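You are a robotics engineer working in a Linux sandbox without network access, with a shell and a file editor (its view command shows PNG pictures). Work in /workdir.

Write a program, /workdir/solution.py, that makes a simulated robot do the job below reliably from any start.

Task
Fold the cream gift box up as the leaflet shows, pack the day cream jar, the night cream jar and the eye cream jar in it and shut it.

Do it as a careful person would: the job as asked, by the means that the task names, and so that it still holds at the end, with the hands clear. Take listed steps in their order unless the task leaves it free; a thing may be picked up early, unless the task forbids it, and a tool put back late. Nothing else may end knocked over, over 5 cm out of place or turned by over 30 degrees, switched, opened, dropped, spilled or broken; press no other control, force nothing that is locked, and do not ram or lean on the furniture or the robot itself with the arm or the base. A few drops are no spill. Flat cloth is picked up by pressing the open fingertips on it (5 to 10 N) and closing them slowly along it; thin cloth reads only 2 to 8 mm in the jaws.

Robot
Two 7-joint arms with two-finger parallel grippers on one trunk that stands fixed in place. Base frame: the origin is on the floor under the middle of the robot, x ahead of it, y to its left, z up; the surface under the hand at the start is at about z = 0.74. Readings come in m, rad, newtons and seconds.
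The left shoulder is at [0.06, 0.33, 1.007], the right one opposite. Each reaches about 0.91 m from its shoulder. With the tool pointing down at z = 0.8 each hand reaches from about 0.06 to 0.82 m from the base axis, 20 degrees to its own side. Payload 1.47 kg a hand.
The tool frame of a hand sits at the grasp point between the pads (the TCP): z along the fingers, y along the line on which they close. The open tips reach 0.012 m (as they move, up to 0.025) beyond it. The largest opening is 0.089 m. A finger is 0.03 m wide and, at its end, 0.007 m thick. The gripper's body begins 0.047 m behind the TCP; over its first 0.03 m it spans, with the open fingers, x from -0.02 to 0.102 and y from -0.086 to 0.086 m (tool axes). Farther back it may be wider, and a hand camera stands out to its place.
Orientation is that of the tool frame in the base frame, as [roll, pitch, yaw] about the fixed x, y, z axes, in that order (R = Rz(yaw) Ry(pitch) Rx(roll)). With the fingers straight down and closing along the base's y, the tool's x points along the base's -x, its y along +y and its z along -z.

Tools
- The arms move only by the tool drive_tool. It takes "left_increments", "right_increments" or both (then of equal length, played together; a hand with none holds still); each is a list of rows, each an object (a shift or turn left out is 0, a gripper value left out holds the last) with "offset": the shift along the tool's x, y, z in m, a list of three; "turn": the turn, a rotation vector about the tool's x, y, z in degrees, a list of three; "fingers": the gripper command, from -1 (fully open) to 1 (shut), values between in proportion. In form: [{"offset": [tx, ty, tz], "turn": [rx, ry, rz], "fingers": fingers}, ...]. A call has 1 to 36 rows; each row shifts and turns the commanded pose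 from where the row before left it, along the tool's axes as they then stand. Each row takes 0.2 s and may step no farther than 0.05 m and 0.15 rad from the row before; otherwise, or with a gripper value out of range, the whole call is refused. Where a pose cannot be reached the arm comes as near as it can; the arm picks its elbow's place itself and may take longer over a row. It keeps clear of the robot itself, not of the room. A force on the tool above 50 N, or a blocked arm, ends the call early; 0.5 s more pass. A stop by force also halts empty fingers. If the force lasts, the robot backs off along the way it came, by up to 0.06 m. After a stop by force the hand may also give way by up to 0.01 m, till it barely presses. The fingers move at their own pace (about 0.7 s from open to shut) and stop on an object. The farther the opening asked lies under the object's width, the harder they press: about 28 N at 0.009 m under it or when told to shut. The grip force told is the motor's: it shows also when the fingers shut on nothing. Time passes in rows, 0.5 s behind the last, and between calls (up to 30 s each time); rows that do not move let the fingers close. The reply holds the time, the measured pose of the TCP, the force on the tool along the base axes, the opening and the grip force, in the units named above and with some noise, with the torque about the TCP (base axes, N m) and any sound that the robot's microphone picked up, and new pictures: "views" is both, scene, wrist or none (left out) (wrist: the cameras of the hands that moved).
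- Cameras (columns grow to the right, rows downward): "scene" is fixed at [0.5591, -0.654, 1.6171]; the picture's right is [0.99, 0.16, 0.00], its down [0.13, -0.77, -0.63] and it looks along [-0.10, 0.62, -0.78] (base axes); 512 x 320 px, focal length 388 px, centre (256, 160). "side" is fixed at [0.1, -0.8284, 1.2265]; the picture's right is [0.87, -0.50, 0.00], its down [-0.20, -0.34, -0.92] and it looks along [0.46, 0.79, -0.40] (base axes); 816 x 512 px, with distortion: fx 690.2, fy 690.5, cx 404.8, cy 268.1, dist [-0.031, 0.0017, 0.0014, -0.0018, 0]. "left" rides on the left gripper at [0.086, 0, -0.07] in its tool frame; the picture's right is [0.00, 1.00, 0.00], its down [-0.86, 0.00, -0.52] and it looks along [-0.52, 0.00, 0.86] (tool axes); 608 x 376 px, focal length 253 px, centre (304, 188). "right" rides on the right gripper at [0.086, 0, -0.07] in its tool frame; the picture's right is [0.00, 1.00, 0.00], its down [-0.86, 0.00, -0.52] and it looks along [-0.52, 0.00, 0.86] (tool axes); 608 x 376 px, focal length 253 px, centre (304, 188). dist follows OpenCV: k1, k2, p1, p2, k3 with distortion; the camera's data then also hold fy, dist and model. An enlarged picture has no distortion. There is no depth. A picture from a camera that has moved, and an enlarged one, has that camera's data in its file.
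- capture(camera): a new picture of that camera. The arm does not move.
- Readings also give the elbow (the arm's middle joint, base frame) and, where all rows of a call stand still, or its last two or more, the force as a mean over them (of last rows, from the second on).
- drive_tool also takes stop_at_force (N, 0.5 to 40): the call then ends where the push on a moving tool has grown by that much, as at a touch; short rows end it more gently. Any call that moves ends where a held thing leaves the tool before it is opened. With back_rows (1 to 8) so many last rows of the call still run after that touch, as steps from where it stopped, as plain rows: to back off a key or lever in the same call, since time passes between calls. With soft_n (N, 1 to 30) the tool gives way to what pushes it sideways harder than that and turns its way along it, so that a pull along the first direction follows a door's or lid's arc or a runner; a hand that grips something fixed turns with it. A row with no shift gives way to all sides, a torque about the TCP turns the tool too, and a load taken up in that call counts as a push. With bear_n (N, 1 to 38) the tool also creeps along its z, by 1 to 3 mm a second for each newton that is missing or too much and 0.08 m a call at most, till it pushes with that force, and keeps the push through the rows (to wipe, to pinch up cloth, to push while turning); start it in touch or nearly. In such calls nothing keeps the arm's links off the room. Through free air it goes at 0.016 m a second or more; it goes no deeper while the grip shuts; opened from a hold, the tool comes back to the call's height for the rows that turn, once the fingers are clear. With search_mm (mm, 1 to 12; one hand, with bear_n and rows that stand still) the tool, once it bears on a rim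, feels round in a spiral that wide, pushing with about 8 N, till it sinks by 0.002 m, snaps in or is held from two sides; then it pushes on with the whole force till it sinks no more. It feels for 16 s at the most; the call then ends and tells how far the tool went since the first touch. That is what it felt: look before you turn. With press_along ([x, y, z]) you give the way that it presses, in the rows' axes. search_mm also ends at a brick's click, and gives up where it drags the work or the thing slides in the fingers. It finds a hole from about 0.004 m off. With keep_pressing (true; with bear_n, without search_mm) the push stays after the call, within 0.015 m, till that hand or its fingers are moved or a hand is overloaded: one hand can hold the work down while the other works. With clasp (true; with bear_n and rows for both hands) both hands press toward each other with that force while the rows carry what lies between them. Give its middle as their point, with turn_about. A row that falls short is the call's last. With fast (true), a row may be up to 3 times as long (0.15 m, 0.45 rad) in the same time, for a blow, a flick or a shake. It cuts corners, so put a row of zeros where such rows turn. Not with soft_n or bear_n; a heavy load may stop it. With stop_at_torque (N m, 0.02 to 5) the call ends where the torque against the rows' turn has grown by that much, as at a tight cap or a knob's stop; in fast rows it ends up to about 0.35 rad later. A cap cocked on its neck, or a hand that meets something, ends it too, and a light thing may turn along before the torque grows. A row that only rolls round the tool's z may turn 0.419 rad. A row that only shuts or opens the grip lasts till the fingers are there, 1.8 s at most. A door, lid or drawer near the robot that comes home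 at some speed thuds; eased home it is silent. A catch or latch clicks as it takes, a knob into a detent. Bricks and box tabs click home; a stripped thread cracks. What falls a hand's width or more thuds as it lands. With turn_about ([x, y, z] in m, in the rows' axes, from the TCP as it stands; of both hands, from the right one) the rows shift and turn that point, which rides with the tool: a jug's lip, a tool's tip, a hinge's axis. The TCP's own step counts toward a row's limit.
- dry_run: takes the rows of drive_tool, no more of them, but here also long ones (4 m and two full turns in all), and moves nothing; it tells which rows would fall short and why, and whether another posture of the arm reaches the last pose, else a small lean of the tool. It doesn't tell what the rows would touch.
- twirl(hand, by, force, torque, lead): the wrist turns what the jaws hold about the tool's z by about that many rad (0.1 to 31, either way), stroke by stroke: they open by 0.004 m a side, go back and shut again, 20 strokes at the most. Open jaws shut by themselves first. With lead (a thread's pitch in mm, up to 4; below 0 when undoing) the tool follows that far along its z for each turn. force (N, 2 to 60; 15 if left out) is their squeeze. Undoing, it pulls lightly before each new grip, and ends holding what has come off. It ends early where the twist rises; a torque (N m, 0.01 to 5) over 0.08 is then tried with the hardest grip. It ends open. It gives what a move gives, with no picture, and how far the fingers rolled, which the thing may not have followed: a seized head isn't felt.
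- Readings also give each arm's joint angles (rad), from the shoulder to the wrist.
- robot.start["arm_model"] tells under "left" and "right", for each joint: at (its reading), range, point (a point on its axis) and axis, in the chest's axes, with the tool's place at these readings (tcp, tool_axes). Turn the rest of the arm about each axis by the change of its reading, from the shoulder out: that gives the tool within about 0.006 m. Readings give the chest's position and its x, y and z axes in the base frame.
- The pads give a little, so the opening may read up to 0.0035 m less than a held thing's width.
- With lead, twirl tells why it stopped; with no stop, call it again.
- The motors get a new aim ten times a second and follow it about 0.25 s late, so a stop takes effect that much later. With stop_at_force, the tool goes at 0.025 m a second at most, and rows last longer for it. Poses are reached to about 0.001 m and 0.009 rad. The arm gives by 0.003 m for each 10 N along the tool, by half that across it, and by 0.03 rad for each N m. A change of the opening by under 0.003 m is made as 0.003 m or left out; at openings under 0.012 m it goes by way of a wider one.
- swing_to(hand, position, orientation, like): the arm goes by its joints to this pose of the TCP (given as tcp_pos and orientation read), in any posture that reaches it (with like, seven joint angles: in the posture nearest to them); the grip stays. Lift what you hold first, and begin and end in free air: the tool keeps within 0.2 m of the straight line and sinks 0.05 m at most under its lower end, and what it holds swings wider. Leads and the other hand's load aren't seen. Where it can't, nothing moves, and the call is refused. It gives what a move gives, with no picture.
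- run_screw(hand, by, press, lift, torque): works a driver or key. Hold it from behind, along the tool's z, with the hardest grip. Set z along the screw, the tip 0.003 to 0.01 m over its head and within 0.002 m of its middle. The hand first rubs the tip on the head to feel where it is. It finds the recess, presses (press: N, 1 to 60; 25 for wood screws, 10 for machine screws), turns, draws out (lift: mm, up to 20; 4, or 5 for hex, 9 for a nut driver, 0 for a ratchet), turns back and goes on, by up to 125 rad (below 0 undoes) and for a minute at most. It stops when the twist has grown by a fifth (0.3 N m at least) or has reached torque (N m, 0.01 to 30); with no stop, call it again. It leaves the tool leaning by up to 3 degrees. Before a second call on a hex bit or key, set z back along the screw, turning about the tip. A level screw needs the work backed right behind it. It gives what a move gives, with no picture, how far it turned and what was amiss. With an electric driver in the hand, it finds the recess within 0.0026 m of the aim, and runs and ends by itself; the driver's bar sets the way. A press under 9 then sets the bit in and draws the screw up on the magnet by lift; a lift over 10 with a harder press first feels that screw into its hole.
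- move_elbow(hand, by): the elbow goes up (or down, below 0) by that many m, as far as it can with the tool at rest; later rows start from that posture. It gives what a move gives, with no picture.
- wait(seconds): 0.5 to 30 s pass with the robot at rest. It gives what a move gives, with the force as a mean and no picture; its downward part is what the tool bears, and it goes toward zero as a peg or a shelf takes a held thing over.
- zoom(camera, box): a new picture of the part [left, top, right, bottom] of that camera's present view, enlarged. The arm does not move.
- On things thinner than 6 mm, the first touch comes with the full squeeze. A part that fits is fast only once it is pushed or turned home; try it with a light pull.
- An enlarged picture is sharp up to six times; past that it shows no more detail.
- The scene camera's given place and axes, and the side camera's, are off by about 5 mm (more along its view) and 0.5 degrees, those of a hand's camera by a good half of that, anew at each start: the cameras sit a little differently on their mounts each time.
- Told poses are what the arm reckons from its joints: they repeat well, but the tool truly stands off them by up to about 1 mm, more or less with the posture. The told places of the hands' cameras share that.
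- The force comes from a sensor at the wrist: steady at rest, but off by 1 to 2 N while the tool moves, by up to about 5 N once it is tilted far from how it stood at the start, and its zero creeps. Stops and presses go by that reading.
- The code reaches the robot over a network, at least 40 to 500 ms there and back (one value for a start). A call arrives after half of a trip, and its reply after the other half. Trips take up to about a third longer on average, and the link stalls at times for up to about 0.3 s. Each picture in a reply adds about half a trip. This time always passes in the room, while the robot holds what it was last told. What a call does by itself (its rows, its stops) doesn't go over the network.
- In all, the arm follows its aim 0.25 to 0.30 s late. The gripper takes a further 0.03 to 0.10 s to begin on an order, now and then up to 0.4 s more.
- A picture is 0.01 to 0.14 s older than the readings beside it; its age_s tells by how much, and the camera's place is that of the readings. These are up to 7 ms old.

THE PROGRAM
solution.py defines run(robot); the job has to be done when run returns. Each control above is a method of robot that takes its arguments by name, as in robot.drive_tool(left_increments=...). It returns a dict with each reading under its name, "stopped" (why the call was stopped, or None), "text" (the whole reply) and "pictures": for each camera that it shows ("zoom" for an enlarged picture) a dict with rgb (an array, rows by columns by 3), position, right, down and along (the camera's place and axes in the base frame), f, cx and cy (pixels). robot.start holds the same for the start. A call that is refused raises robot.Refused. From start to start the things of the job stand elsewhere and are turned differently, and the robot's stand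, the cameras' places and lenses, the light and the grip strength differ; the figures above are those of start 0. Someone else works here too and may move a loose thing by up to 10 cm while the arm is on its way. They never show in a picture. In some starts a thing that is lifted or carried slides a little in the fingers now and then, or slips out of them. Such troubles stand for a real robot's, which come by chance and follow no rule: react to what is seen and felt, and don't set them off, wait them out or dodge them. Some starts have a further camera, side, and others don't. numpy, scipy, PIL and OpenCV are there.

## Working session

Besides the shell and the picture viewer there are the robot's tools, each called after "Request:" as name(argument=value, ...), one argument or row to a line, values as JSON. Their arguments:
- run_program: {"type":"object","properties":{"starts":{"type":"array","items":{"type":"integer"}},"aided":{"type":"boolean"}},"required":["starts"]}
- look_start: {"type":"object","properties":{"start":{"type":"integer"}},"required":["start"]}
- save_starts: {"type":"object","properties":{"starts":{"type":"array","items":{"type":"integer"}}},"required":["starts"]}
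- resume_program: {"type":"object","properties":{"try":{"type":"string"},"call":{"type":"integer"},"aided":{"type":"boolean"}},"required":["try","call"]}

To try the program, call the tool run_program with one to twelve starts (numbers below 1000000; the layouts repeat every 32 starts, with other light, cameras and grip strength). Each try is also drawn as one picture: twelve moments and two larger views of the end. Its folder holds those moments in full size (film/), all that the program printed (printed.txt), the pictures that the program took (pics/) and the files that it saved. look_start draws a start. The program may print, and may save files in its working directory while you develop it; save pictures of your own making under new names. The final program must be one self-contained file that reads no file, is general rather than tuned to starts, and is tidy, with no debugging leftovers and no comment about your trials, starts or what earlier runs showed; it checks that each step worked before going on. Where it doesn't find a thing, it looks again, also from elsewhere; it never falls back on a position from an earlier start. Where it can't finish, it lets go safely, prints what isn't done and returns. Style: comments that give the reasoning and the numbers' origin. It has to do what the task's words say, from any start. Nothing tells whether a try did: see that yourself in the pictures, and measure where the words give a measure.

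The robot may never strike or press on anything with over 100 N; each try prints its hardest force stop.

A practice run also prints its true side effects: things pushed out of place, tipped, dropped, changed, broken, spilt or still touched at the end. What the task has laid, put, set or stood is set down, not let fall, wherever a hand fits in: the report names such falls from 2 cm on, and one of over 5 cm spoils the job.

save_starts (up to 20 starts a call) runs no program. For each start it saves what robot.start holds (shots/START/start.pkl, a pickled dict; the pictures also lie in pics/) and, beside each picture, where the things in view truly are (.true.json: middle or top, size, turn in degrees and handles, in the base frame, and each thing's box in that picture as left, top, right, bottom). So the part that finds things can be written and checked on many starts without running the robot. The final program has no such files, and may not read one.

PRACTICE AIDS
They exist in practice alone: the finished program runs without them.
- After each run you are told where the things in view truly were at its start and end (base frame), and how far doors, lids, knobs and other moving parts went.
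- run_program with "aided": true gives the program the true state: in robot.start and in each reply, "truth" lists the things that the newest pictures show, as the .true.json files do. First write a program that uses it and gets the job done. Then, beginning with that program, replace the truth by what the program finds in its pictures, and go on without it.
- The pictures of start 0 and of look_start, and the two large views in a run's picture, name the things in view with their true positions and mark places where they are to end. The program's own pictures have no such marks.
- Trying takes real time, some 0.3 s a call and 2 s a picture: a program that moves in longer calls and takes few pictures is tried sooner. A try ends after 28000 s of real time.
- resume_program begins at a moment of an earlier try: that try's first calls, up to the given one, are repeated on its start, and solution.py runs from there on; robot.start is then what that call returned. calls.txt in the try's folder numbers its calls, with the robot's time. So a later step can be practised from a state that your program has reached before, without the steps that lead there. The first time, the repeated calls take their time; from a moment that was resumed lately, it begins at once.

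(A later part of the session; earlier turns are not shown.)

```bash
cd /workdir/dev; cat steps.py
```

```text
class Job:
    def __init__(self, robot):
        self.arms = Arms(robot)
        self.box = robot.station()
        self.L, self.F = (self.arms.left, self.arms.right)[::self.box.side]

    def look(self, tag=''):
        arms, box = self.arms, self.box
        goals = {self.L: box.pose((30, 170, 215), 0, opening=WIDEST), self.F: box.pose((30, -130, 215), 0, opening=WIDEST)}
        arms.move({h: [self.in_lane(h, h.aim)] for h in goals})
        arms.move({h: [goals[h]] for h in goals}, views='both')
        arms.trust_readings(*goals)
        if not ismock(arms):
            if 'side' in arms.robot.start['pictures']: arms.robot.capture(camera='side')
            T = dict(arms.robot.truth)
            arms.robot.fresh = {k: v for k, v in T.items()}
            print(f'[{arms.robot.n}] LOOK', tag, arms.robot.ang())
        self.box = arms.robot.station(box.side)

    def in_lane(self, hand, pose):
        tip = pose.tip.copy()
        tip[1] = hand.side * max(hand.side * tip[1], hand.side * self.box.centre[1] + 0.13)
        tip[2] = max(tip[2], TABLE + 0.13)
        return replace(pose, tip=tip)

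    def hover(self, goals, z=110):
        self.arms.move({h: [self.in_lane(h, p)] for h, p in goals.items()})
        self.arms.move({h: [p.at_height(z)] for h, p in goals.items()})

    def hold(self, hand, pose, newtons=22, against=(0, 0)):
        arms = self.arms
        arms.go(hand, pose.shifted([0, 0, 12]), pose.shifted([0, 0, 6]), pose.shifted([0, 0, 1.5]))
        down = (pose.axes.T @ [0, 0, -1]).tolist()
        home = hand.shoulder - pose.tip[:2]
        pull = np.array([*(home / np.linalg.norm(home) * 0.3 * newtons + against), 0.0])
        arms.go(hand, *[hand.aim.shifted(pull * share) for share in (0, 0, .2, .4, .6, .8, 1, 1, 1, 1)], bear_n=newtons, press_along=down, keep_pressing=True)

    def release(self, hand, z=110):
        arms = self.arms
        arms.go(hand, hand.aim.shifted([0, 0, 16]), step=4)
        arms.trust_readings(hand)
        arms.go(hand, hand.aim.at_height(z))

    def touch_table(self, hand, pose):
        """Set a pad down; returns how far above its aim the table really is (mm)."""
        arms = self.arms
        arms.go(hand, pose.shifted([0, 0, 14]), pose.shifted([0, 0, 7]), pose.shifted([0, 0, 3]))
        arms.trust_readings(hand)
        arms.go(hand, pose.shifted([0, 0, -1]), step=2)
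        return (arms.measured(hand).tip[2] - pose.tip[2]) / MM if not ismock(arms) else 0.5

    def lift(self, worker, holder, hp, pad, length, preload, top=50):
        """pad(r, z): pose with the pad r mm outward of the crease. Returns how far out the crease really is."""
        arms, box = self.arms, self.box
        self.hover({holder: hp, worker: pad(length + 7, 0)})
        out = pad(1, 0).tip - pad(0, 0).tip
        self.hold(holder, hp, 25, out[:2] / MM * 4); show(arms, box, 'hold', holder)
        z0 = self.touch_table(worker, pad(length + 7, 0)) - 0.4
        arms.go(worker, pad(length, z0), pad(length - 6, z0), step=4); show(arms, box, 'edge', holder, worker)
        off = (arms.measured(worker).tip - pad(length, 0).tip) @ out / (out @ out) + 1.0
        if ismock(arms): off = 0
        r = length - preload
        arms.go(worker, pad(off + r, z0), step=3); show(arms, box, f'preload off={off:.1f}', holder, worker)
        arms.go(worker, *[pad(off + r * polar(a)[0], z0 + r * polar(a)[1]) for a in np.arange(5, top + 1, 5)]); show(arms, box, 'lifted', holder, worker)
        return off

    def fold_side(self, end):
        arms, box, s = self.arms, self.box, END[end]
        hp = box.pose((-42 * s, 8, CARD), 0 if s < 0 else -180, (-8 * s, 25), 0)
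        pad = lambda r, z, k=0: box.pose((s * (91.5 + r), 2, z), 90, ((5 + 13 * k) * s, -10 * k), 60, (s, 0))
        off = self.lift(self.F, self.L, hp, pad, 43.2, 10)
        def arc(a, r=30):
            c, n = polar(a)
            return pad(off + r * c + MID * n, MID + r * n - MID * c, np.interp(a, [80, 140], [0, 1]))
        arms.go(self.F, pad(off + 12, 28), *[arc(a) for a in np.arange(85, 152, 6)], step=5); show(arms, box, 'over', self.L, self.F); peek(arms, 'over')
        arms.wait(15)
        arms.go(self.F, *[arc(a) for a in np.arange(135, 60, -10)], pad(24, 28), pad(24, 110), step=15)
        self.release(self.L); nominal(arms, **{end + '_side': 80})

    def fold_ears(self, which):
        arms, box = self.arms, self.box
        k = -1 if which == 'front' else 1
        worker, holder = (self.F, self.L)[::-k]
        hp = box.pose((0, -35 * k, CARD), 0, (0, -33 * k), 0)
        for end, s in END.items():
            def peg(a, r=33):
                c, n = polar(a)
                along, normal = np.array([-s * n, k * c]), np.array([s * c, k * n])
                clear = 15 * abs(c) + 8 * abs(n) + MID
                u, v = np.array([s * 93, k * 53.2]) + r * along + clear * normal
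                return box.pose((u, v, 6), 0, (0, 12 * k), 0)
            start = peg(-20)
            if s > 0:
                self.hover({holder: hp, worker: start}); self.hold(holder, hp, 15); show(arms, box, 'hold', holder)
            else:
                arms.go(worker, self.in_lane(worker, worker.aim), self.in_lane(worker, start), start.at_height(110))
            arms.go(worker, start.at_height(20), start)
            arms.go(worker, *[peg(a) for a in np.arange(-10, 171, 10)]); show(arms, box, 'ear', holder, worker); peek(arms, 'ear')
            arms.go(worker, *[peg(a) for a in np.arange(150, 60, -15)], peg(65).at_height(110)); nominal(arms, **{f'{end}_{which}_ear': 85})
        self.release(holder)

    def fold_front(self):
        arms, box, F, L = self.arms, self.box, self.F, self.L
        hp = box.pose((0, 34, CARD), 0, (0, 35), 0)
        pad = lambda r, z: box.pose((0, -56.5 - r, z), 0, (0, -5), 60, (0, -1))
        off = self.lift(F, L, hp, pad, 89.5, 11, 10)
        arms.go(F, *[pad(*(np.interp(a, [10, 20, 40], [78.5, 77, 72]) * polar(a) + [off, 0])) for a in range(14, 42, 3)], step=8); show(arms, box, 'mid', F); peek(arms, 'mid')
        wedge = lambda r, z: box.pose((0, -56.5 - off - r, max(z, 5.5)), 0, (0, -38), 44, (0, -1))
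        arms.go(F, pad(off + 80, 40), pad(off + 108, 35), wedge(108, 25), wedge(104, 0), step=12); peek(arms, 'rest')
        arms.go(F, *[wedge(*(85 * polar(a) - 13 * polar(52))) for a in range(10, 51, 5)],
                *[wedge(*(np.interp(a, [55, 75], [70, 60]) * polar(a))) for a in range(55, 101, 5)], step=8); show(arms, box, 'upright', F); peek(arms, 'upright')
        arms.go(F, wedge(20, 58), wedge(70, 55), wedge(85, 100), step=20); peek(arms, 'free'); nominal(arms, front=45)
        if not ismock(arms) and arms.robot.truth['front wall']['now'] < 20: raise SystemExit
        self.off = off

    def roll(self):
        arms, box, F, L, off = self.arms, self.box, self.F, self.L, self.off
        foot = -56.5 - off
        def roof(phi, r):
            """A point on the inner wall's outer face, and that face's normal."""
            crease = np.array([foot, 43.1 + MID]) + 6.9 * polar(90 - min(0.8 * phi, 92))
            normal = polar(180 - phi)
            return crease + r * polar(90 - phi) + MID * normal, normal
        def shut(phi, lean=15.0):
            point, normal = roof(phi, 30)
            corners = np.array([s * w * polar(lean) + h * polar(90 + lean) for s in (1, -1) for w, h in ((6.3, 0), (13.5, 8.5))])
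            v, z = point - (corners @ normal).min() * normal
            return box.pose((0, v - np.interp(phi, [60, 95], [0, 7]), z), 0, (0, -lean), 0)
        at = lambda v, z: box.pose((0, foot + v, z), 0, (0, -15), 0)
        arms.go(F, at(-90, 100), at(-90, 50))
        arms.go(F, at(-50, 55), at(-22, 68), shut(10), step=7); nominal(arms, front=90, rim=90, inner=90)
        for a, b in ((15, 70), (75, 95), (100, 125)):
            arms.go(F, *[shut(phi) for phi in range(a, b + 1, 5)]); show(arms, box, f'crease {b}', F); peek(arms, 'crease')
        arms.wait(8)
        arms.go(F, *[shut(phi) for phi in range(120, 29, -15)], shut(30).shifted([*(box.plane @ [0, -50]), 15])); peek(arms, 'rest')
        def span(phi):
            inner, _ = roof(phi, np.interp(phi, [60, 130], [29, 33]))
            lean = np.interp(phi, [60, 90, 130], [38, 28, 10])
            opening = (inner[0] - foot + MID + 1.5) / polar(lean)[0]
            return box.pose((0, *inner), 0, (0, -lean), opening, (0, 1))
        def astride(opening, z):
            return box.pose((0, foot - MID - 1 + max(opening, 11) / 2, z), 0, (0, 0), opening)
        arms.go(F, span(60).shifted([*(box.plane @ [0, -75]), 25]), span(60).shifted([*(box.plane @ [0, -70]), 0]))
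        arms.go(F, span(60), step=7); show(arms, box, 'span', F); peek(arms, 'span')
        arms.go(F, *[span(phi) for phi in range(65, 131, 5)]); show(arms, box, f'roll', F); peek(arms, 'roll')
        arms.go(F, astride(35, 14), astride(35, 6), step=3); show(arms, box, f'down', F); peek(arms, 'down')
        for w in (26, 18, 0):
            pinch = astride(w, 6)
            arms.go(F, pinch, pinch, pinch, pinch); show(arms, box, 'pinch', F); peek(arms, 'pinch')
        arms.go(F, astride(18, 6)); arms.go(F, astride(18, 20)); peek(arms, 'opened')
        arms.go(F, astride(0, 20)); arms.go(F, astride(0, 12), step=2); show(arms, box, 'seat', F); peek(arms, 'seat')
        arms.go(F, astride(0, 20), step=2)
        arms.go(F, astride(40, 20)); peek(arms, 'opened')
        arms.go(F, astride(40, 110)); nominal(arms, rim=90, inner=90, far_side=90, near_side=90)
        self.release(L)

    def reared(self, tilt, opening, lift=0.0):
        """The lid-side hand astride the double front wall of the tray that is reared up by `tilt`."""
        v, z = np.array([56.5, MID]) + 109.55 * polar(180 - tilt) + (15 + lift) * polar(90 - tilt)
        return self.box.pose((0, v, z), 0, (0, tilt), opening)

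    def fold_back(self):
        arms, box, F, L = self.arms, self.box, self.F, self.L
        arms.go(F, box.pose((0, -290, 200), 0, opening=WIDEST))
        arms.go(L, self.reared(0, 40, 80), self.reared(0, 40, 35)); arms.go(L, self.reared(0, 40), step=10)
        arms.go(L, self.reared(0, 0)); show(arms, box, 'grip', L)
        arms.go(L, *[self.reared(t, 0) for t in range(4, 46, 4)]); show(arms, box, '45', L); peek(arms, '45')
        arms.go(L, *[self.reared(t, 0) for t in range(48, 93, 4)]); show(arms, box, '92', L); peek(arms, '92'); print(arms.reply['left_joint angles'])
        arms.wait(15)
        arms.go(L, *[self.reared(t, 0) for t in range(88, 51, -4)]); show(arms, box, '52', L); peek(arms, '52')
        arms.go(L, self.reared(52, 40)); arms.go(L, self.reared(52, 40, 50), step=10); peek(arms, 'free'); nominal(arms, tilt=50, back=50)

    def fold_wing(self, end):
        arms, box, s = self.arms, self.box, END[end]
        hp = box.pose((-36 * s, 160, CARD), 0 if s < 0 else 180, (-4 * s, -17), 0)
        pad = lambda r, z, k=0: box.pose((s * (87 + r), 162, z), -90, ((7 + 11 * k) * s, 8 * k), 38, (s, 0))
        off = self.lift(self.L, self.F, hp, pad, 34, 10)
        def arc(a, r=24):
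            c, n = polar(a)
            return pad(off + r * c + MID * n, MID + r * n - MID * c, np.interp(a, [80, 140], [0, 1]))
        arms.go(self.L, pad(off + 9, 22), *[arc(a) for a in np.linspace(85, 145, 11)], step=5); show(arms, box, 'over', self.F, self.L); peek(arms, 'over')
        arms.wait(10)
        arms.go(self.L, *[arc(a) for a in np.arange(135, 60, -10)], pad(20, 22), pad(20, 110), step=15); peek(arms, 'rest')
        self.release(self.F); nominal(arms, **{end + '_wing': 80})

    def fold_flap(self):
        arms, box, F, L = self.arms, self.box, self.F, self.L
        hp = box.pose((0, 112, CARD), 0, (0, -15), 0)
        pad = lambda r, z: box.pose((0, 202.7 + r, z), 0, (0, np.interp(z, [2, 18], [7, 25]) if z < 60 else 7), 36, (0, 1))
        off = self.lift(L, F, hp, pad, 34.3, 11)
        def arc(a, r=25):
            c, n = polar(a)
            return pad(off + r * c + MID * n, MID + r * n - MID * c)
        arms.go(L, pad(off + 9, 22), *[arc(a) for a in np.arange(85, 110, 6)], step=5); show(arms, box, 'up', L, F); peek(arms, 'up')
        arms.go(L, arc(85), pad(35, 22), pad(45, 60), step=15); peek(arms, 'rest'); nominal(arms, flap=55)
        self.off = off

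    def fold_flap2(self):
        arms, box, F, L, off = self.arms, self.box, self.F, self.L, self.off
        def shut(a):
            lean = np.interp(a, [60, 110], [40, 25])
            normal = polar(a - 90)
            corners = np.array([k * w * polar(-lean) + h * polar(90 - lean) for k in (1, -1) for w, h in ((6.3, 0), (13.5, 8.5))])
            v, z = np.array([202.7 + off, MID]) + 22 * polar(a) + (MID - (corners @ normal).min()) * normal
            return box.pose((0, v, z), 0, (0, lean), 0)
        arms.go(L, shut(60).shifted([*(box.plane @ [0, 25]), 35]), shut(60).shifted([*(box.plane @ [0, 20]), 0]))
        arms.go(L, *[shut(a) for a in np.linspace(60, 148, 12)], step=5); show(arms, box, 'flat', L, F); peek(arms, 'flat')
        arms.go(L, *[shut(a) for a in range(135, 70, -15)], shut(75).shifted([*(box.plane @ [0, 20]), 90]), step=20); peek(arms, 'rest'); nominal(arms, flap=100)
        self.release(F)

    def lower_tray(self, tilt):
        arms, box, F, L = self.arms, self.box, self.F, self.L
        arms.go(F, box.pose((0, -290, 200), 0, opening=WIDEST))
        arms.go(L, self.reared(tilt, 40, 90), self.reared(tilt, 40, 45)); arms.go(L, self.reared(tilt, 40), step=10)
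        arms.go(L, self.reared(tilt, 0)); show(arms, box, 'grip', L)
        arms.go(L, *[self.reared(t, 0) for t in np.linspace(tilt, 0, 13)]); show(arms, box, 'down', L); nominal(arms, tilt=0)
        arms.go(L, self.reared(0, 40)); arms.go(L, self.reared(0, 40, 150)); peek(arms, 'free')

    def pack(self, xy, u):
        arms, box = self.arms, self.box
        hand, other = (arms.left, arms.right) if xy[1] > box.centre[1] else (arms.right, arms.left)
        arms.go(other, Pose(np.array([0.55, 0.33 * other.side, 0.96]), 0, np.zeros(2), WIDEST))
        grip = Pose(np.array([*xy, TABLE + 0.008]), box.u_angle, np.zeros(2), 70)
        arms.go(hand, hand.aim.at_height(200), grip.at_height(200), grip.at_height(40)); arms.go(hand, grip, step=12)
        grip = replace(grip, opening=30)
        arms.go(hand, grip); show(arms, box, 'jar', hand)
        put = box.pose((u, 2.5, 8 + CARD + 0.3), 0, opening=30)
        arms.go(hand, grip.at_height(180), put.at_height(180), put.at_height(20), carrying=True); arms.go(hand, put, step=4, carrying=True); show(arms, box, 'put', hand)
        arms.go(hand, replace(put, opening=51)); arms.go(hand, replace(put, opening=51).at_height(200))

    def shut_lid(self, back):
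        arms, box, F, L = self.arms, self.box, self.F, self.L
        hp = box.pose((0, -55 + 6.3 * polar(35)[0], 46 + 6.3 * polar(35)[1]), 0, (0, -35), 0)
        def push(b, lid, r=80):
            a = b + lid
            lean = np.interp(a, [45, 80], [55, 30])
            normal = polar(a - 90)
            corners = np.array([k * w * polar(-lean) + h * polar(90 - lean) for k in (1, -1) for w, h in ((6.3, 0), (13.5, 8.5))])
            v, z = np.array([56.5, MID]) + 43.1 * polar(b) + r * polar(a) + (MID - (corners @ normal).min()) * normal
            return box.pose((0, v, z), 0, (0, lean), 0)
        start = push(back - 8, 0)
        arms.move({F: [hp.at_height(200), hp.at_height(90)], L: [start.shifted([*(box.plane @ [0, 50]), 110]), start.shifted([*(box.plane @ [0, 50]), 0])]})
        self.hold(F, hp, 12); show(arms, box, 'hold', F)
        arms.go(L, start, *[push(b, np.interp(b, [back, back + 15], [0, 12])) for b in np.arange(back - 4, 90, 4)], step=10); show(arms, box, 'back up', L, F); peek(arms, 'back up'); nominal(arms, back=90, lid=30)
        arms.go(L, *[push(90, a) for a in range(16, 53, 4)]); show(arms, box, 'half', L, F); peek(arms, 'half')
        arms.go(F, F.aim.shifted([*(box.plane @ [0, -8]), 10]), step=4); arms.trust_readings(F); arms.go(F, F.aim.shifted([*(box.plane @ [0, -80]), 30])); peek(arms, 'alone')
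        arms.go(L, *[push(90, a) for a in (56, 60, 64, 67)]); peek(arms, 'lid')
        tuck = lambda v: box.pose((0, v - 6.3 * polar(40)[0], 58 - 6.3 * polar(40)[1]), 0, (0, -40), 0)
        arms.go(F, tuck(-90), tuck(-62)); arms.go(F, tuck(-44), step=4); show(arms, box, 'tuck', L, F); peek(arms, 'tuck')
        arms.go(L, *[push(90, a) for a in (70, 73, 76)]); show(arms, box, 'in', L, F); peek(arms, 'in')
        arms.go(F, tuck(-60), tuck(-120).at_height(80), step=15); peek(arms, 'alone')
        for a in (87, 89, 91, 93):
            arms.go(L, push(90, a), step=4); show(arms, box, f'lid {a}', L); peek(arms, 'lid')
            arms.go(L, push(90, 82), step=3); peek(arms, '  eased')
        arms.go(L, push(90, 80).at_height(200)); nominal(arms, lid=90)
```

```bash
cd /workdir/dev; cat devlib.py f2.py f3.py f5.py f7.py mock.py mont.py rect.py
```

```text
# ---------------- dev only
import pickle, time
np.set_printoptions(precision=1, suppress=True, linewidth=200)
PIV={'back wall':(0,56.6),'front wall':(0,-56.6),'left side':(-91.5,0),'right side':(91.5,0)}
class Spy:
    def __init__(s, robot):
        s.r=robot; s.start=robot.start; s.Refused=robot.Refused; s.truth={}; s.n=0; s.note(robot.start); s.pics=0
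    def note(s, rep):
        T={t['name'].replace('cream gift box ',''):t for t in rep.get('truth',[]) or []}
        if T: s.fresh=T; s.truth.update(T)
        if rep.get('stopped'): print('  STOP call',s.n,rep['stopped'])
        for l in rep.get('text','').split('\n'):
            if any(k in l.lower() for k in('sound','click','short','heard','thud','note','could not')): print('  TEXT call',s.n,l[:300])
        return rep
    def __getattr__(s,k):
        def f(**kw):
            s.n+=1
            return s.note(getattr(s.r,k)(**kw))
        return f
    def station(s, side=None):
        t=s.truth['cream gift box']; A=[(0,0)];B=[t['centre'][:2]]
        piv=PIV
        if t['tilt']>8: A=[];B=[];piv={'back wall':(0,56.5),'lid':(0,99.6),'lid flap':(0,202.7),'left lid wing':(-87,151.5),'right lid wing':(87,151.5)}
        for k,v in piv.items():
            if k in s.fresh: A.append(v);B.append(s.fresh[k]['pivot'][:2])
        A=np.array(A)/1000;B=np.array(B); a=A-A.mean(0);c=B-B.mean(0)
        th=math.atan2((a[:,0]*c[:,1]-a[:,1]*c[:,0]).sum(),(a*c).sum()) if len(A)>3 else math.radians(t['yaw'])
        R=np.array([[math.cos(th),-math.sin(th)],[math.sin(th),math.cos(th)]])
        lid=wrapped(math.degrees(th)+90)
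        return Station(B.mean(0)-R@A.mean(0),lid,side or (1 if lid>0 else -1))
    def chg(s,k):
        v=s.fresh[k]['now']; d=s.__dict__.setdefault('old',{}); c=abs(v-d.get(k,0))>0.9
        if c: d[k]=v
        return c
    def ang(s):
        o=['right side','left side','right front ear','left front ear','right back ear','left back ear','front wall','wall top','inner wall','back wall','lid','right lid wing','left lid wing','lid flap']
        ab=['sR','sL','feR','feL','beR','beL','fw','wt','iw','bw','lid','wR','wL','fl']
        t=s.truth['cream gift box']
        return ' '.join(f"{a}={s.fresh[k]['now']:.0f}" for a,k in zip(ab,o) if k in s.fresh and s.chg(k))+f" | c={t['centre']} yaw={t['yaw']} tilt={t['tilt']}"
def show(arms,st,tag,*hands):
    out=f'[{arms.robot.n}] {tag}'
    for h in hands:
        m=arms.measured(h); F=arms.force(h); j=arms.reply[h.name+'_joint angles']
        out+=f" {h.name[0]}: tip{st.local(m.tip)} err{st.local(m.tip)-st.local(h.aim.tip)} F{np.r_[st.plane.T@F[:2],F[2]]} w{arms.opening(h):.0f}"
    print(out)
def peek(arms,tag,cam='scene'):
    arms.robot.capture(camera=cam); print(f'[{arms.robot.n}] {tag}:',arms.robot.ang())
def nominal(arms,**a):
    r=arms.robot.r
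    if ismock(arms): r.angles.update({k.replace('_',' '):v for k,v in a.items()})
def ismock(arms): return type(arms.robot.r).__name__=='Mock'
_show,_peek=show,peek
def show(arms,*a):
    if not ismock(arms): _show(arms,*a)
    else: print(arms.robot.n,a[1])
def peek(arms,tag,cam=None):
    if not ismock(arms): _peek(arms,tag,cam or ('side' if 'side' in arms.robot.start['pictures'] else 'scene'))
    else: arms.robot.capture(camera='x')
def unwind(arms):
    for h in arms.hands:
        p=Pose(np.array([0.56,0.2*h.side,1.0]),0.0,np.zeros(2),WIDEST)
        if ismock(arms): arms.go(h,p); continue
        arms.reply=arms.robot.swing_to(hand=h.name,position=p.tcp.tolist(),orientation=Rotation.from_matrix(p.axes).as_euler('xyz').tolist(),like=[0.25,0.15,0,1.9,0,1.7,0.25])
        arms.trust_readings(h); print(arms.reply['time_s'],arms.reply[h.name+'_joint angles'],arms.reply[h.name+'_elbow'].__repr__())
def clasp(job,goal):
    arms,st,L,F=job.arms,job.box,job.L,job.F
    def ends(st,gap,z):
        return {L:[st.pose((0,237+gap,z),0,(0,5),60,(0,1))],F:[st.pose((0,-146-gap,z),0,(0,-5),60,(0,-1))]}
    arms.move(ends(st,8,100))
    z={h:job.touch_table(h,ends(st,8,0)[h][0]) for h in (L,F)}
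    def ends2(st,gap): return {h:ends(st,gap,z[h]-0.1)[h] for h in(L,F)}
    arms.move(ends2(st,-2.5),step=2); show(arms,st,'clasp',L,F)
    W=[ends2(Station(st.centre+(goal.centre-st.centre)*t,st.lid_angle+(goal.lid_angle-st.lid_angle)*t,st.side),-2.5) for t in np.linspace(0,1,15)[1:]]
    arms.move({h:[w[h][0] for w in W] for h in(L,F)}); show(arms,goal,'moved',L,F)
    arms.move(ends2(goal,5),step=4); arms.move(ends(goal,5,100)); job.box=goal
def run(robot):
    job=Job(Spy(robot)); unwind(job.arms); job.look(); show(job.arms,job.box,'look',job.L,job.F)
    clasp(job,Station((0.57,-0.04*job.box.side),90*job.box.side,job.box.side)); job.look()
    for e in END: job.fold_side(e); job.look(e)
    for w in('front','back'): job.fold_ears(w); job.look(w)
def run(robot):
    robot=Spy(robot); robot.capture(camera='scene'); job=Job(robot); job.off=1.9
    job.box=Station((0.5735,-0.0402),89.3,1) if ismock(job.arms) else job.box
    if not ismock(job.arms): print(job.box.centre, job.box.lid_angle); job.off=0.8
    job.roll(); job.look('front')
    if ismock(job.arms) or robot.truth['inner wall']['now']>75:
        job.fold_back(); job.look('back')
def run(robot):
    robot=Spy(robot); robot.capture(camera='scene'); job=Job(robot); mock=ismock(job.arms)
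    nominal(job.arms,far_side=90,near_side=90,far_front_ear=90,near_front_ear=90,far_back_ear=88,near_back_ear=88,front=90,rim=90,inner=90,back=48,tilt=48)
    job.look(); print(job.box.centre, job.box.lid_angle)
    for e in END: job.fold_wing(e); job.look(e)
    job.fold_flap(); job.look('flap')
    job.lower_tray(48 if mock else robot.truth['cream gift box']['tilt']); job.look('lowered')
    for n,u,xy in (('night cream jar',0,(0.597,-0.283)),('eye cream jar',48,(0.718,-0.28)),('day cream jar',-48,(0.49,0.246))): job.pack(xy,u)
    job.look('packed')
    job.shut_lid(48 if mock else robot.truth['back wall']['now']); job.look('shut')
def run(robot):
    robot=Spy(robot); arms=Arms(robot); out=[robot.start]
    for h in arms.hands:
        p=Pose(np.array([0.56,0.2*h.side,1.0]),0.0,np.zeros(2),WIDEST)
        if ismock(arms): arms.go(h,p); continue
        arms.reply=arms.robot.swing_to(hand=h.name,position=p.tcp.tolist(),orientation=Rotation.from_matrix(p.axes).as_euler('xyz').tolist(),like=[0.25,0.15,0,1.9,0,1.7,0.25])
        arms.trust_readings(h)
    for tip,heading,lean in (((0.57,0.2,1.0),0,(0,0)),((0.60,0.2,1.03),0,(-35,0)),((0.56,0.17,1.0),-80,(-6,35))):
        ways={h:[Pose(np.array(tip)*[1,h.side,1],heading*h.side,np.array(lean,float)*[1,h.side],WIDEST)] for h in arms.hands}
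        arms.move(ways,views='wrist'); out.append(arms.reply)
        print(arms.reply['left_joint angles'],arms.reply['right_joint angles'])
    pickle.dump([dict(r) for r in out],open('survey.pkl','wb'))
"""Kinematic mock: runs ../solution.py (dev build) and prints clearances."""
import numpy as np, sys, math, itertools, runpy
from scipy.spatial.transform import Rotation as Rot
def tl(w): return float(np.interp(w,[0,22,44,60,75,88.8],[24.3,24.7,23.5,20.8,17.0,12.3]))
def boxes(w):
    t=tl(w); B={}
    for s in(1,-1):
        def Y(a,b): return sorted((s*a,s*b))
        B[f'plate{s}']=((-15,15),Y(w/2,w/2+6.3),(t-40,t))
        B[f'rib{s}']=((-7.5,7.5),Y(w/2,w/2+13.5),(t-40,t-8.5))
        B[f'carrier{s}']=((-10,10),Y(w/2+3,w/2+22),(t-54,t-38))
        B[f'carrier2{s}']=((-10,10),Y(w/2+10,w/2+33),(t-68,t-52))
        B[f'knuckle{s}']=((-14,14),Y(20,max(51,w/2+42)),(-95,t-68))
    B['body']=((-25,36),(-51,51),(-110,-46)); B['top']=((-38,38),(-38,38),(-150,-110))
    B['cam']=((70,102),(-16,16),(-86,-54)); B['brack']=((30,75),(-6,6),(-108,-78)); B['block']=((-53,-32),(-15,15),(-113,-75))
    B['wrist']=((-42,42),(-42,42),(-290,-150))
    return {k:np.array(v,float) for k,v in B.items()}
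def edgepts(b,d=7):
    P=[]
    for ax in range(3):
        o=[i for i in range(3) if i!=ax]; n=max(2,int((b[ax,1]-b[ax,0])/d)+1)
        for i,j in itertools.product((0,1),(0,1)):
            q=np.zeros((n,3)); q[:,ax]=np.linspace(*b[ax],n); q[:,o[0]]=b[o[0],i]; q[:,o[1]]=b[o[1],j]; P.append(q)
    return np.vstack(P)
def sdf(P,b):
    q=np.abs(P-b.mean(1))-(b[:,1]-b[:,0])/2
def handdist(A,B):
    best=(1e9,)
    for (pa,Ra,wa),(pb,Rb,wb),flip in((A,B,0),(B,A,1)):
        ba=boxes(wa); names=[];P=[]
        for k,b in ba.items(): e=edgepts(b,12); P.append(e); names+=[k]*len(e)
        P=((np.vstack(P)@Ra.T+pa*1000)-pb*1000)@Rb
        for k,b in boxes(wb).items():
            d=sdf(P,b); i=d.argmin()
            if d[i]<best[0]: best=(d[i],)+((names[i],k) if not flip else (k,names[i]))
    return best
class Refused(Exception): pass
class Mock:
    Refused=Refused
    def __init__(s,G,centre=(0.55,0.0),yaw=0):
        s.G=G; s.n=0; s.t=0; s.centre=centre; s.yaw=yaw; s.angles={}; s.verbose=False
        s.H={h:[np.array([0.42,0.18*k,1.05]),np.diag([-1.,1,-1]),88.8] for h,k in(('left',1),('right',-1))}
        s.start=s.rep()
    def rep(s):
        r={'stopped':None,'text':'','pictures':{},'time_s':s.t}
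        for h,(p,R,w) in s.H.items():
            r[h+'_tcp_pos']=p.copy(); r[h+'_orientation']=Rot.from_matrix(R).as_euler('xyz'); r[h+'_width']=w/1000; r[h+'_force']=[0,0,0]; r[h+'_joint angles']=[0]*7
        r['truth']=[{'name':'cream gift box','centre':[*s.centre,0.741],'yaw':s.yaw,'tilt':0}]
        return r
    def card(s):
        import cv2
        G=s.G; st=G['Station'](s.centre,G['wrapped'](s.yaw+90),1 if G['wrapped'](s.yaw+90)>0 else -1); M=G['folded'](s.angles); P=[];N=[]
        for k,(_,_,_,o) in G['PANELS'].items():
            o=np.array(o,float)
            for a,b in zip(o,np.roll(o,-1,0)):
                for t in np.linspace(0,1,int(np.linalg.norm(b-a)/5)+2):
                    q=M[k]@np.r_[a+(b-a)*t,1.45,1]; P.append(st.point(*q[:3])*1000); N.append(k)
        return np.array(P),N
    def drive_tool(s,left_increments=None,right_increments=None,**kw):
        s.n+=1; rows={'left':left_increments,'right':right_increments}; n=len(left_increments or right_increments); assert n<=36
        best=(1e9,); low=(1e9,); cb=(1e9,); reach=0; CP,CN=s.card()
        for i in range(n):
            for h,rs in rows.items():
                if not rs: continue
                r=rs[i]; p,R,w=s.H[h]; tn=np.radians(r['turn'])
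                assert np.linalg.norm(r['offset'])<=0.05 and np.linalg.norm(tn)<=0.15,(s.n,r)
                s.H[h]=p,R,w=[p+R@r['offset'],R@Rot.from_rotvec(tn).as_matrix(),(1-r['fingers'])*44.4 if 'fingers' in r else w]
                reach=max(reach,np.linalg.norm((p-R[:,2]*.247)[:2]-[0.06,0.33 if h=='left' else -0.33]))
                for k,b in boxes(w).items():
                    if k[:3] in('pla','rib'): continue
                    z=(np.array(list(itertools.product(*b)))@R.T)[:,2].min()+p[2]*1000-740
                    low=min(low,(z,h,k))
                    d=sdf((CP-p*1000)@R,b); j=d.argmin(); cb=min(cb,(d[j]-1.5,h,k,CN[j]))
            best=min(best,handdist(s.H['left'],s.H['right']))
        s.t+=0.2*n+0.8
        if s.verbose or best[0]<25 or low[0]<15 or cb[0]<8 or reach>0.69:
            f=lambda t:f'{t[0]:.0f} '+'/'.join(t[1:])
            print(f'   call {s.n} rows {n}: hands {f(best)} | table {f(low)} | card {f(cb)} | reach {reach:.3f}')
        return s.rep()
    def wait(s,seconds): s.n+=1; s.t+=seconds; return s.rep()
    def capture(s,camera): s.n+=1; return s.rep()
    def zoom(s,**k): s.n+=1; return s.rep()
if __name__=='__main__':
    G=runpy.run_path('/workdir/solution.py'); m=Mock(G,yaw=float(sys.argv[1]) if len(sys.argv)>1 else 0); G['run'](m); print('time',m.t)
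import sys
from PIL import Image, ImageDraw
# usage: mont.py cols width files...
cols=int(sys.argv[1]); w=int(sys.argv[2]); fs=sys.argv[3:]
ims=[Image.open(f).convert('RGB') for f in fs]
ims=[i.resize((w,int(i.height*w/i.width)),Image.LANCZOS) for i in ims]
h=max(i.height for i in ims)
W=Image.new('RGB',(cols*w,h*((len(ims)+cols-1)//cols)))
for k,i in enumerate(ims):
    ImageDraw.Draw(i).text((3,3),fs[k].split('/')[-1],fill=(255,255,0))
    W.paste(i,((k%cols)*w,(k//cols)*h))
W.save('/tmp/m.png')
import pickle,numpy as np,cv2
def rect(p,x0=0.15,x1=1.15,y0=-0.65,y1=0.65,res=0.005,z=0.74):
    X,Y=np.meshgrid(np.arange(x1,x0,-res),np.arange(y1,y0,-res),indexing='ij')
    d=np.stack([X,Y,np.full_like(X,z)],-1)-p['position']
    w=d@p['along']; u=(d@p['right'])/w*p['f']+p['cx']; v=(d@p['down'])/w*p['f']+p['cy']
    u[w<0]=-9
    return cv2.remap(p['rgb'],u.astype('f4'),v.astype('f4'),cv2.INTER_LINEAR)
if __name__=='__main__':
    ims=[]
    for i in range(32):
        s=pickle.load(open(f'/workdir/shots/{i}/start.pkl','rb'))
        im=rect(s['pictures']['scene']).copy()
        for x in (0.3,0.4,0.8,0.9): cv2.line(im,(100,int((1.15-x)/.005)),(160,int((1.15-x)/.005)),(255,0,0),1)
        cv2.putText(im,str(i),(3,15),0,0.5,(255,255,0)); ims.append(im)
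    ims+= [ims[0]*0]*3
    cv2.imwrite('/tmp/m.png',np.vstack([np.hstack(ims[r*7:r*7+7]) for r in range(5)])[...,::-1])
```

```bash
cd /workdir; nproc; free -g; ls runs; ls runs/028_start38 runs/028_start38/pics; ls shots/5 shots/5/*; python3 -c "import cv2,scipy,numpy;print(cv2.__version__,scipy.__version__,numpy.__version__)"; cat shots/5/pics/000_scene.true.json | head -c 5000
```

```text
2
               total        used        free      shared  buff/cache   available
Mem:               3           0           3           0           0           3
Swap:              0           0           0
003_start0
004_start0
005_start0
006_start0
007_start13
008_start13
009_start13
010_start13
011_start13
012_start13
013_start13
013_start23
013_start3
014_start29
015_start29
016_start29
017_start29
018_start29
019_start29
020_start29
021_start29
022_start29
023_start29
024_start29
025_start29
026_start29
027_start29
028_start38
028_start40
028_start46
028_start47
028_start59
028_start60
runs/028_start38:
calls.txt
film
film.png
pics
printed.txt
solution.py
survey.pkl

runs/028_start38/pics:
000_left.json
000_left.png
000_right.json
000_right.png
000_scene.json
000_scene.png
000_side.json
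000_side.png
004_left.json
004_left.png
004_right.json
004_right.png
005_left.json
005_left.png
005_right.json
005_right.png
006_left.json
006_left.png
006_right.json
006_right.png
shots/5/start.pkl

shots/5:
pics
start.pkl

shots/5/pics:
000_left.json
000_left.png
000_left.true.json
000_right.json
000_right.png
000_right.true.json
000_scene.json
000_scene.png
000_scene.true.json
000_side.json
000_side.png
000_side.true.json
4.12.0 1.16.1 2.3.5
{"time_s": 0.0, "things": [{"name": "cream gift box", "centre": [0.579, -0.114, 0.741], "size": [0.183, 0.113, 0.003], "yaw": -60.0, "tilt": 0, "foot_top_z": [0.74, 0.743], "box": [242, 158, 302, 220]}, {"name": "day cream jar", "centre": [0.642, 0.158, 0.752], "size": [0.042, 0.042, 0.024], "yaw": 113.0, "tilt": 0, "foot_top_z": [0.74, 0.764], "box": [188, 257, 209, 281]}, {"name": "cream gift box inside", "top": [0.58, -0.113, 0.743], "size": [0.156, 0.076], "yaw": -60.0}, {"name": "night cream jar", "centre": [0.512, -0.421, 0.752], "size": [0.042, 0.042, 0.024], "yaw": 96.0, "tilt": 0, "foot_top_z": [0.74, 0.764], "box": [318, 108, 333, 123]}, {"name": "eye cream jar", "centre": [0.726, -0.274, 0.752], "size": [0.042, 0.042, 0.024], "yaw": -101.0, "tilt": 0, "foot_top_z": [0.74, 0.764], "box": [232, 122, 247, 138]}, {"name": "cream gift box inner wall", "centre": [0.469, -0.178, 0.741], "handles": [[0.457, -0.184, 0.741]], "moves": "turns", "axis": [-0.5, 0.86, 0.0], "pivot": [0.487, -0.167, 0.741], "now": -0.0, "shut_open": [90.0, 0.0], "box": [303, 155, 339, 208]}, {"name": "cream gift box left front ear", "centre": [0.453, -0.056, 0.741], "handles": [[0.439, -0.075, 0.741]], "moves": "turns", "axis": [-0.5, 0.86, 0.0], "pivot": [0.476, -0.042, 0.741], "now": -0.0, "shut_open": [90.0, 0.0], "box": [301, 210, 328, 227]}, {"name":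 "cream gift box wall top", "centre": [0.49, -0.166, 0.741], "moves": "turns", "axis": [-0.5, 0.86, 0.0], "pivot": [0.493, -0.164, 0.741], "now": -0.0, "shut_open": [90.0, 0.0], "box": [301, 156, 322, 209]}, {"name": "cream gift box left side", "centre": [0.522, -0.016, 0.741], "moves": "turns", "axis": [0.86, 0.5, 0.0], "pivot": [0.533, -0.035, 0.741], "now": 0.0, "shut_open": [90.0, 0.0], "box": [255, 212, 306, 235]}, {"name": "cream gift box front wall", "centre": [0.511, -0.153, 0.741], "moves": "turns", "axis": [-0.5, 0.86, 0.0], "pivot": [0.53, -0.142, 0.741], "now": -0.0, "shut_open": [90.0, 0.0], "box": [285, 155, 321, 213]}, {"name": "cream gift box right front ear", "centre": [0.567, -0.252, 0.741], "handles": [[0.546, -0.259, 0.741]], "moves": "turns", "axis": [-0.5, 0.86, 0.0], "pivot": [0.59, -0.239, 0.741], "now": -0.0, "shut_open": [90.0, 0.0], "box": [280, 146, 303, 157]}, {"name": "cream gift box left back ear", "centre": [0.589, 0.023, 0.741], "handles": [[0.609, 0.025, 0.741]], "moves": "turns", "axis": [0.5, -0.86, 0.0], "pivot": [0.568, 0.011, 0.741], "now": 0.0, "shut_open": [90.0, 0.0], "box": [234, 220, 259, 236]}, {"name": "cream gift box right side", "centre": [0.636, -0.211, 0.741], "moves": "turns", "axis": [-0.86, -0.5, 0.0], "pivot": [0.625, -0.193, 0.741], "now": 0.0, "shut_open": [90.0, 0.0], "box": [241, 147, 283, 163]}, {"name": "cream gift box left lid wing", "centre": [0.66, 0.052, 0.741], "handles": [[0.663, 0.067, 0.741]], "moves": "turns", "axis": [0.86, 0.5, 0.0], "pivot": [0.666, 0.038, 0.741], "now": 0.0, "shut_open": [90.0, 0.0], "box": [193, 220, 233, 239]}, {"name": "cream gift box back wall", "centre": [0.647, -0.074, 0.741], "moves": "turns", "axis": [0.5, -0.86, 0.0], "pivot": [0.628, -0.085, 0.741], "now": -0.0, "shut_open":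 [90.0, 0.0], "box": [225, 163, 254, 222]}]}
```

```bash
cd /workdir; python3 dev/mont.py 4 480 $(for s in 38 46; do for f in 000_scene 004_left 004_right 005_left 005_right 006_left 006_right 000_left; do echo runs/028_start$s/pics/$f.png; done; done)
```

```text
(no output)
```

View /tmp/m.png

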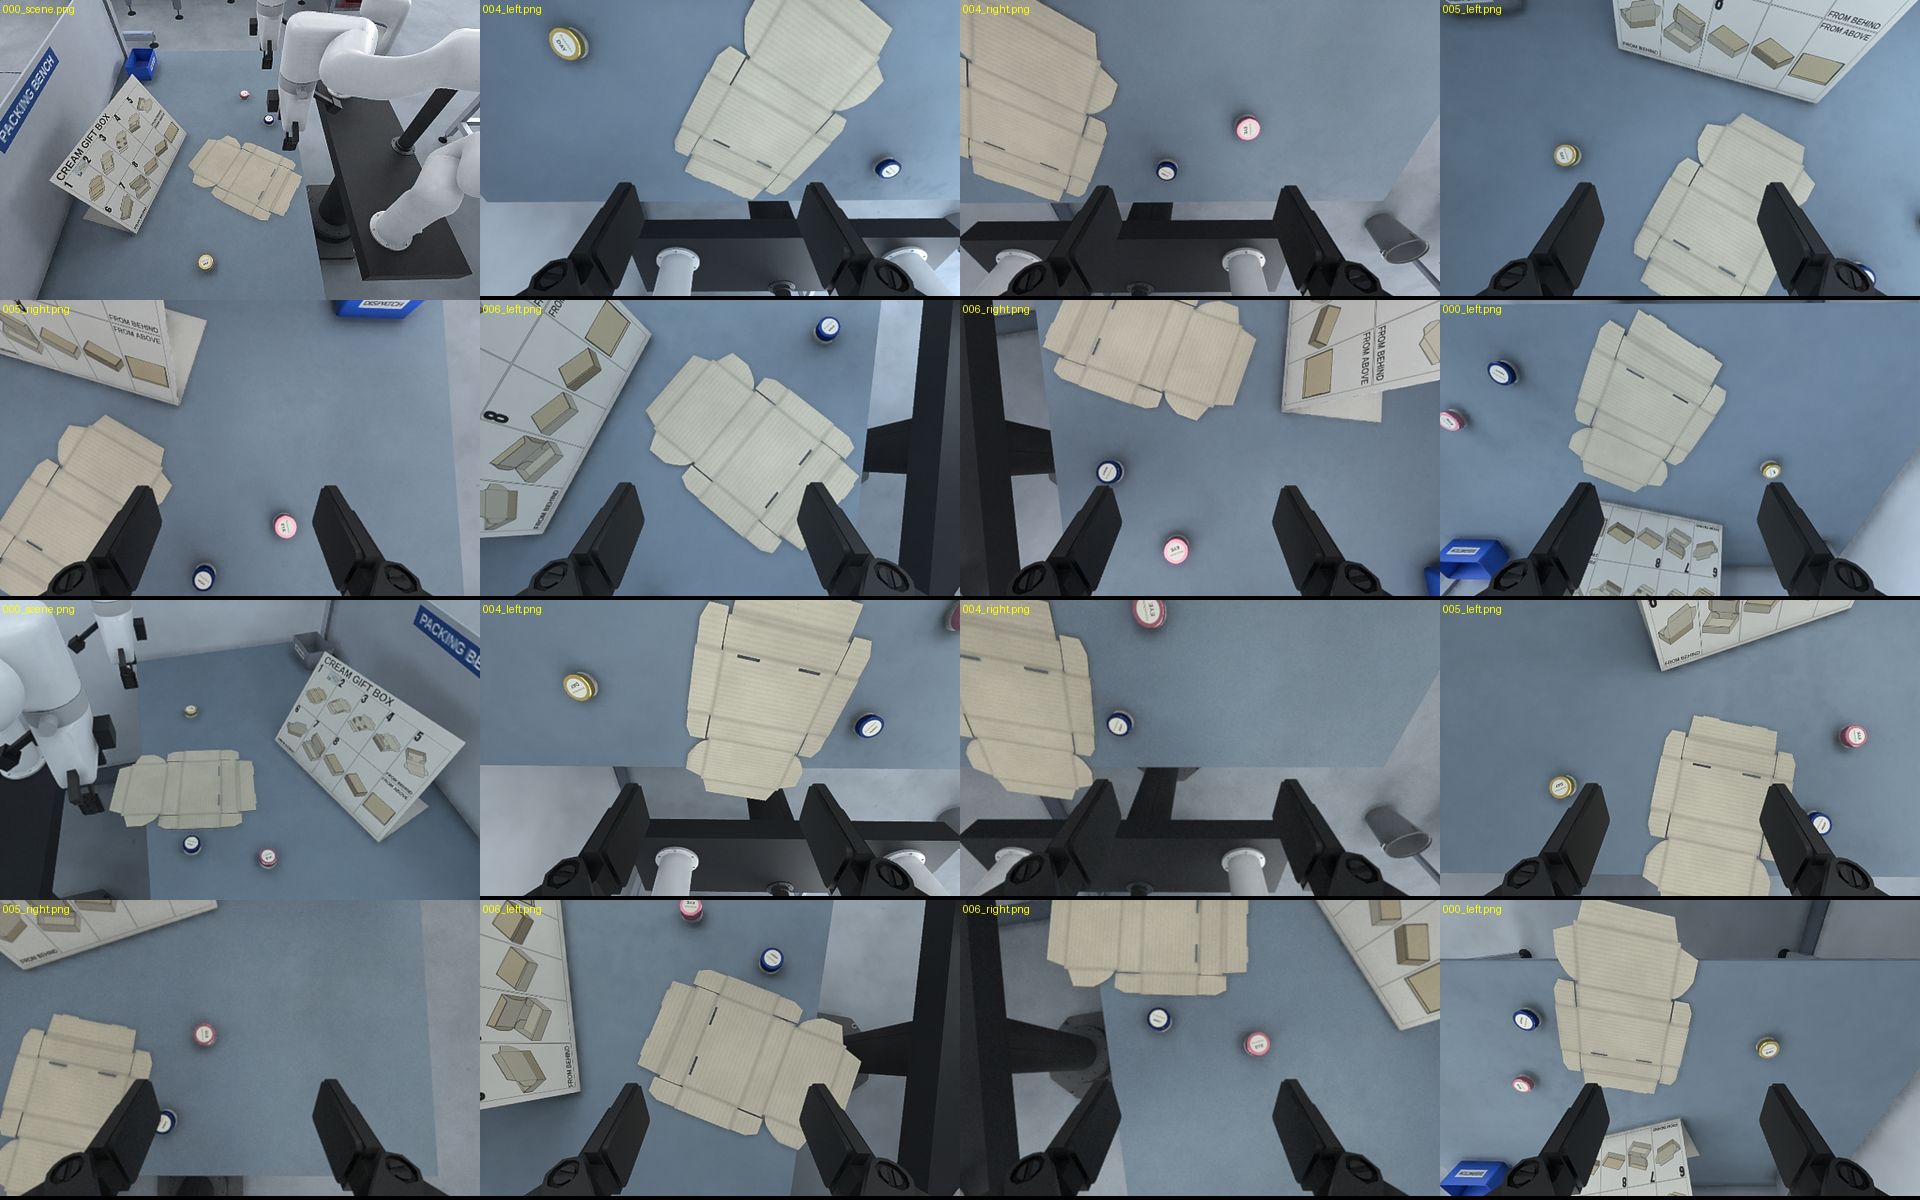

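```bash
cd /workdir; for r in 016 019 020 021 023 024 025 026 027; do echo $r $(ls runs/${r}_start29/pics | grep -E 'left.png' | cut -c1-3 | tr '\n' ' '); done; python3 - <<'E'
import json,glob
for i in range(32):
    t=json.load(open(f'shots/{i}/pics/000_scene.true.json'))['things']
    names=[x['name'] for x in t if not x['name'].startswith('cream gift box ')]
    b=[x for x in t if x['name']=='cream gift box']
    print(i,b[0]['foot_top_z'] if b else None,names if i<2 else '', end='; ')
E
```

```text
016 000 005 019 043 066 088 109
019 113 116 152
020 113 116 149 158
021 113 116 155 164
023 113 116 164
024 176 193
025 199 202 221 240 264 274 301 329
026 200 203 222 241 263 273 300 333
027 268 278 305 343 347
0 [0.74, 0.743] ['cream gift box', 'day cream jar', 'night cream jar', 'eye cream jar']; 1 [0.74, 0.743] ['cream gift box', 'day cream jar', 'night cream jar', 'eye cream jar']; 2 [0.74, 0.743] ; 3 [0.74, 0.743] ; 4 [0.74, 0.743] ; 5 [0.74, 0.743] ; 6 [0.74, 0.743] ; 7 [0.74, 0.743] ; 8 [0.74, 0.743] ; 9 [0.74, 0.743] ; 10 [0.74, 0.743] ; 11 [0.74, 0.743] ; 12 [0.74, 0.743] ; 13 [0.74, 0.743] ; 14 [0.74, 0.743] ; 15 [0.74, 0.743] ; 16 [0.74, 0.743] ; 17 [0.74, 0.743] ; 18 [0.74, 0.743] ; 19 [0.74, 0.743] ; 20 [0.74, 0.743] ; 21 [0.74, 0.743] ; 22 [0.74, 0.743] ; 23 [0.74, 0.743] ; 24 [0.74, 0.743] ; 25 [0.74, 0.743] ; 26 [0.74, 0.743] ; 27 [0.74, 0.743] ; 28 [0.74, 0.743] ; 29 [0.74, 0.743] ; 30 [0.74, 0.743] ; 31 [0.74, 0.743] ; 
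```

```bash
cd /workdir; grep -h LOOK runs/016_start29/printed.txt runs/024_start29/printed.txt runs/025_start29/printed.txt runs/026_start29/printed.txt runs/027_start29/printed.txt; cat runs/016_start29/pics/019_left.json; ls runs/016_start29/pics | head -30
```

```text
[5] LOOK   | c=[0.596, -0.028, 0.741] yaw=12.0 tilt=0
[17] LOOK   | c=[0.57, -0.039, 0.742] yaw=0.0 tilt=0
[35] LOOK far sR=81 feR=-1 beR=-1 | c=[0.57, -0.04, 0.741] yaw=0.0 tilt=0
[53] LOOK near sR=81 sL=82 feR=-1 feL=-1 beR=-1 beL=-1 | c=[0.571, -0.04, 0.741] yaw=-1.0 tilt=0
[71] LOOK front sR=77 sL=73 feR=88 feL=89 beR=-1 beL=-1 | c=[0.572, -0.04, 0.741] yaw=-1.0 tilt=0
[89] LOOK back sR=76 sL=78 feR=88 feL=89 beR=86 beL=88 | c=[0.573, -0.04, 0.742] yaw=-1.0 tilt=0
[40] LOOK front wt=81 | c=[0.567, -0.04, 0.741] yaw=-1.0 tilt=0
[56] LOOK back  | c=[0.568, -0.02, 0.784] yaw=-1.0 tilt=48
[3] LOOK  sR=89 feR=90 feL=90 beR=86 fw=89 wt=82 iw=97 bw=48 | c=[0.568, -0.02, 0.784] yaw=-1.0 tilt=48
[21] LOOK far bw=46 | c=[0.568, -0.021, 0.782] yaw=0.0 tilt=46
[39] LOOK near bw=45 | c=[0.563, -0.024, 0.782] yaw=0.0 tilt=45
[62] LOOK flap  | c=[0.56, -0.026, 0.781] yaw=-1.0 tilt=44
[72] LOOK lowered  | c=[0.56, -0.042, 0.741] yaw=-1.0 tilt=0
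[98] LOOK packed  | c=[0.56, -0.042, 0.741] yaw=-1.0 tilt=0
[126] LOOK shut beR=87 bw=52 lid=56 | c=[0.56, -0.045, 0.741] yaw=-1.0 tilt=0
[3] LOOK  sR=89 sL=89 feR=90 beR=86 fw=89 wt=82 iw=97 bw=48 | c=[0.568, -0.02, 0.784] yaw=-1.0 tilt=48
[21] LOOK far bw=46 | c=[0.568, -0.022, 0.782] yaw=0.0 tilt=46
[39] LOOK near bw=45 | c=[0.563, -0.025, 0.782] yaw=0.0 tilt=45
[61] LOOK flap bw=44 | c=[0.561, -0.026, 0.781] yaw=0.0 tilt=44
[71] LOOK lowered  | c=[0.562, -0.041, 0.741] yaw=-1.0 tilt=0
[97] LOOK packed  | c=[0.562, -0.041, 0.741] yaw=-1.0 tilt=0
[130] LOOK shut  | c=[0.563, -0.045, 0.741] yaw=-1.0 tilt=0
[10] LOOK flap feR=90 fw=89 | c=[0.56, -0.026, 0.781] yaw=-1.0 tilt=45
[20] LOOK lowered  | c=[0.56, -0.041, 0.741] yaw=-1.0 tilt=0
[46] LOOK packed  | c=[0.56, -0.041, 0.741] yaw=-1.0 tilt=0
[84] LOOK shut  | c=[0.561, -0.044, 0.741] yaw=-1.0 tilt=0
[87] LOOK later  | c=[0.561, -0.044, 0.741] yaw=-1.0 tilt=0
{"position": [0.6865, 0.1317, 1.0362], "right": [0.0017, -1.0, 0.0062], "down": [-0.8549, 0.0017, 0.5188], "along": [-0.5188, -0.0062, -0.8549], "f": 253.3, "cx": 304.0, "cy": 188.0, "age_s": 0.023}000_left.json
000_left.png
000_right.json
000_right.png
000_scene.json
000_scene.png
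000_side.json
000_side.png
005_left.json
005_left.png
005_right.json
005_right.png
005_scene.json
005_scene.png
006_side.json
006_side.png
019_left.json
019_left.png
019_right.json
019_right.png
019_scene.json
019_scene.png
020_side.json
020_side.png
035_side.json
035_side.png
043_left.json
043_left.png
043_right.json
043_right.png
```

```bash
cd /workdir; python3 dev/mont.py 4 480 $(for f in 016_start29/pics/066 016_start29/pics/109 024_start29/pics/176 024_start29/pics/193 025_start29/pics/240 026_start29/pics/263 026_start29/pics/300 026_start29/pics/333; do echo runs/${f}_left.png runs/${f}_right.png; done)
```

```text
(no output)
```

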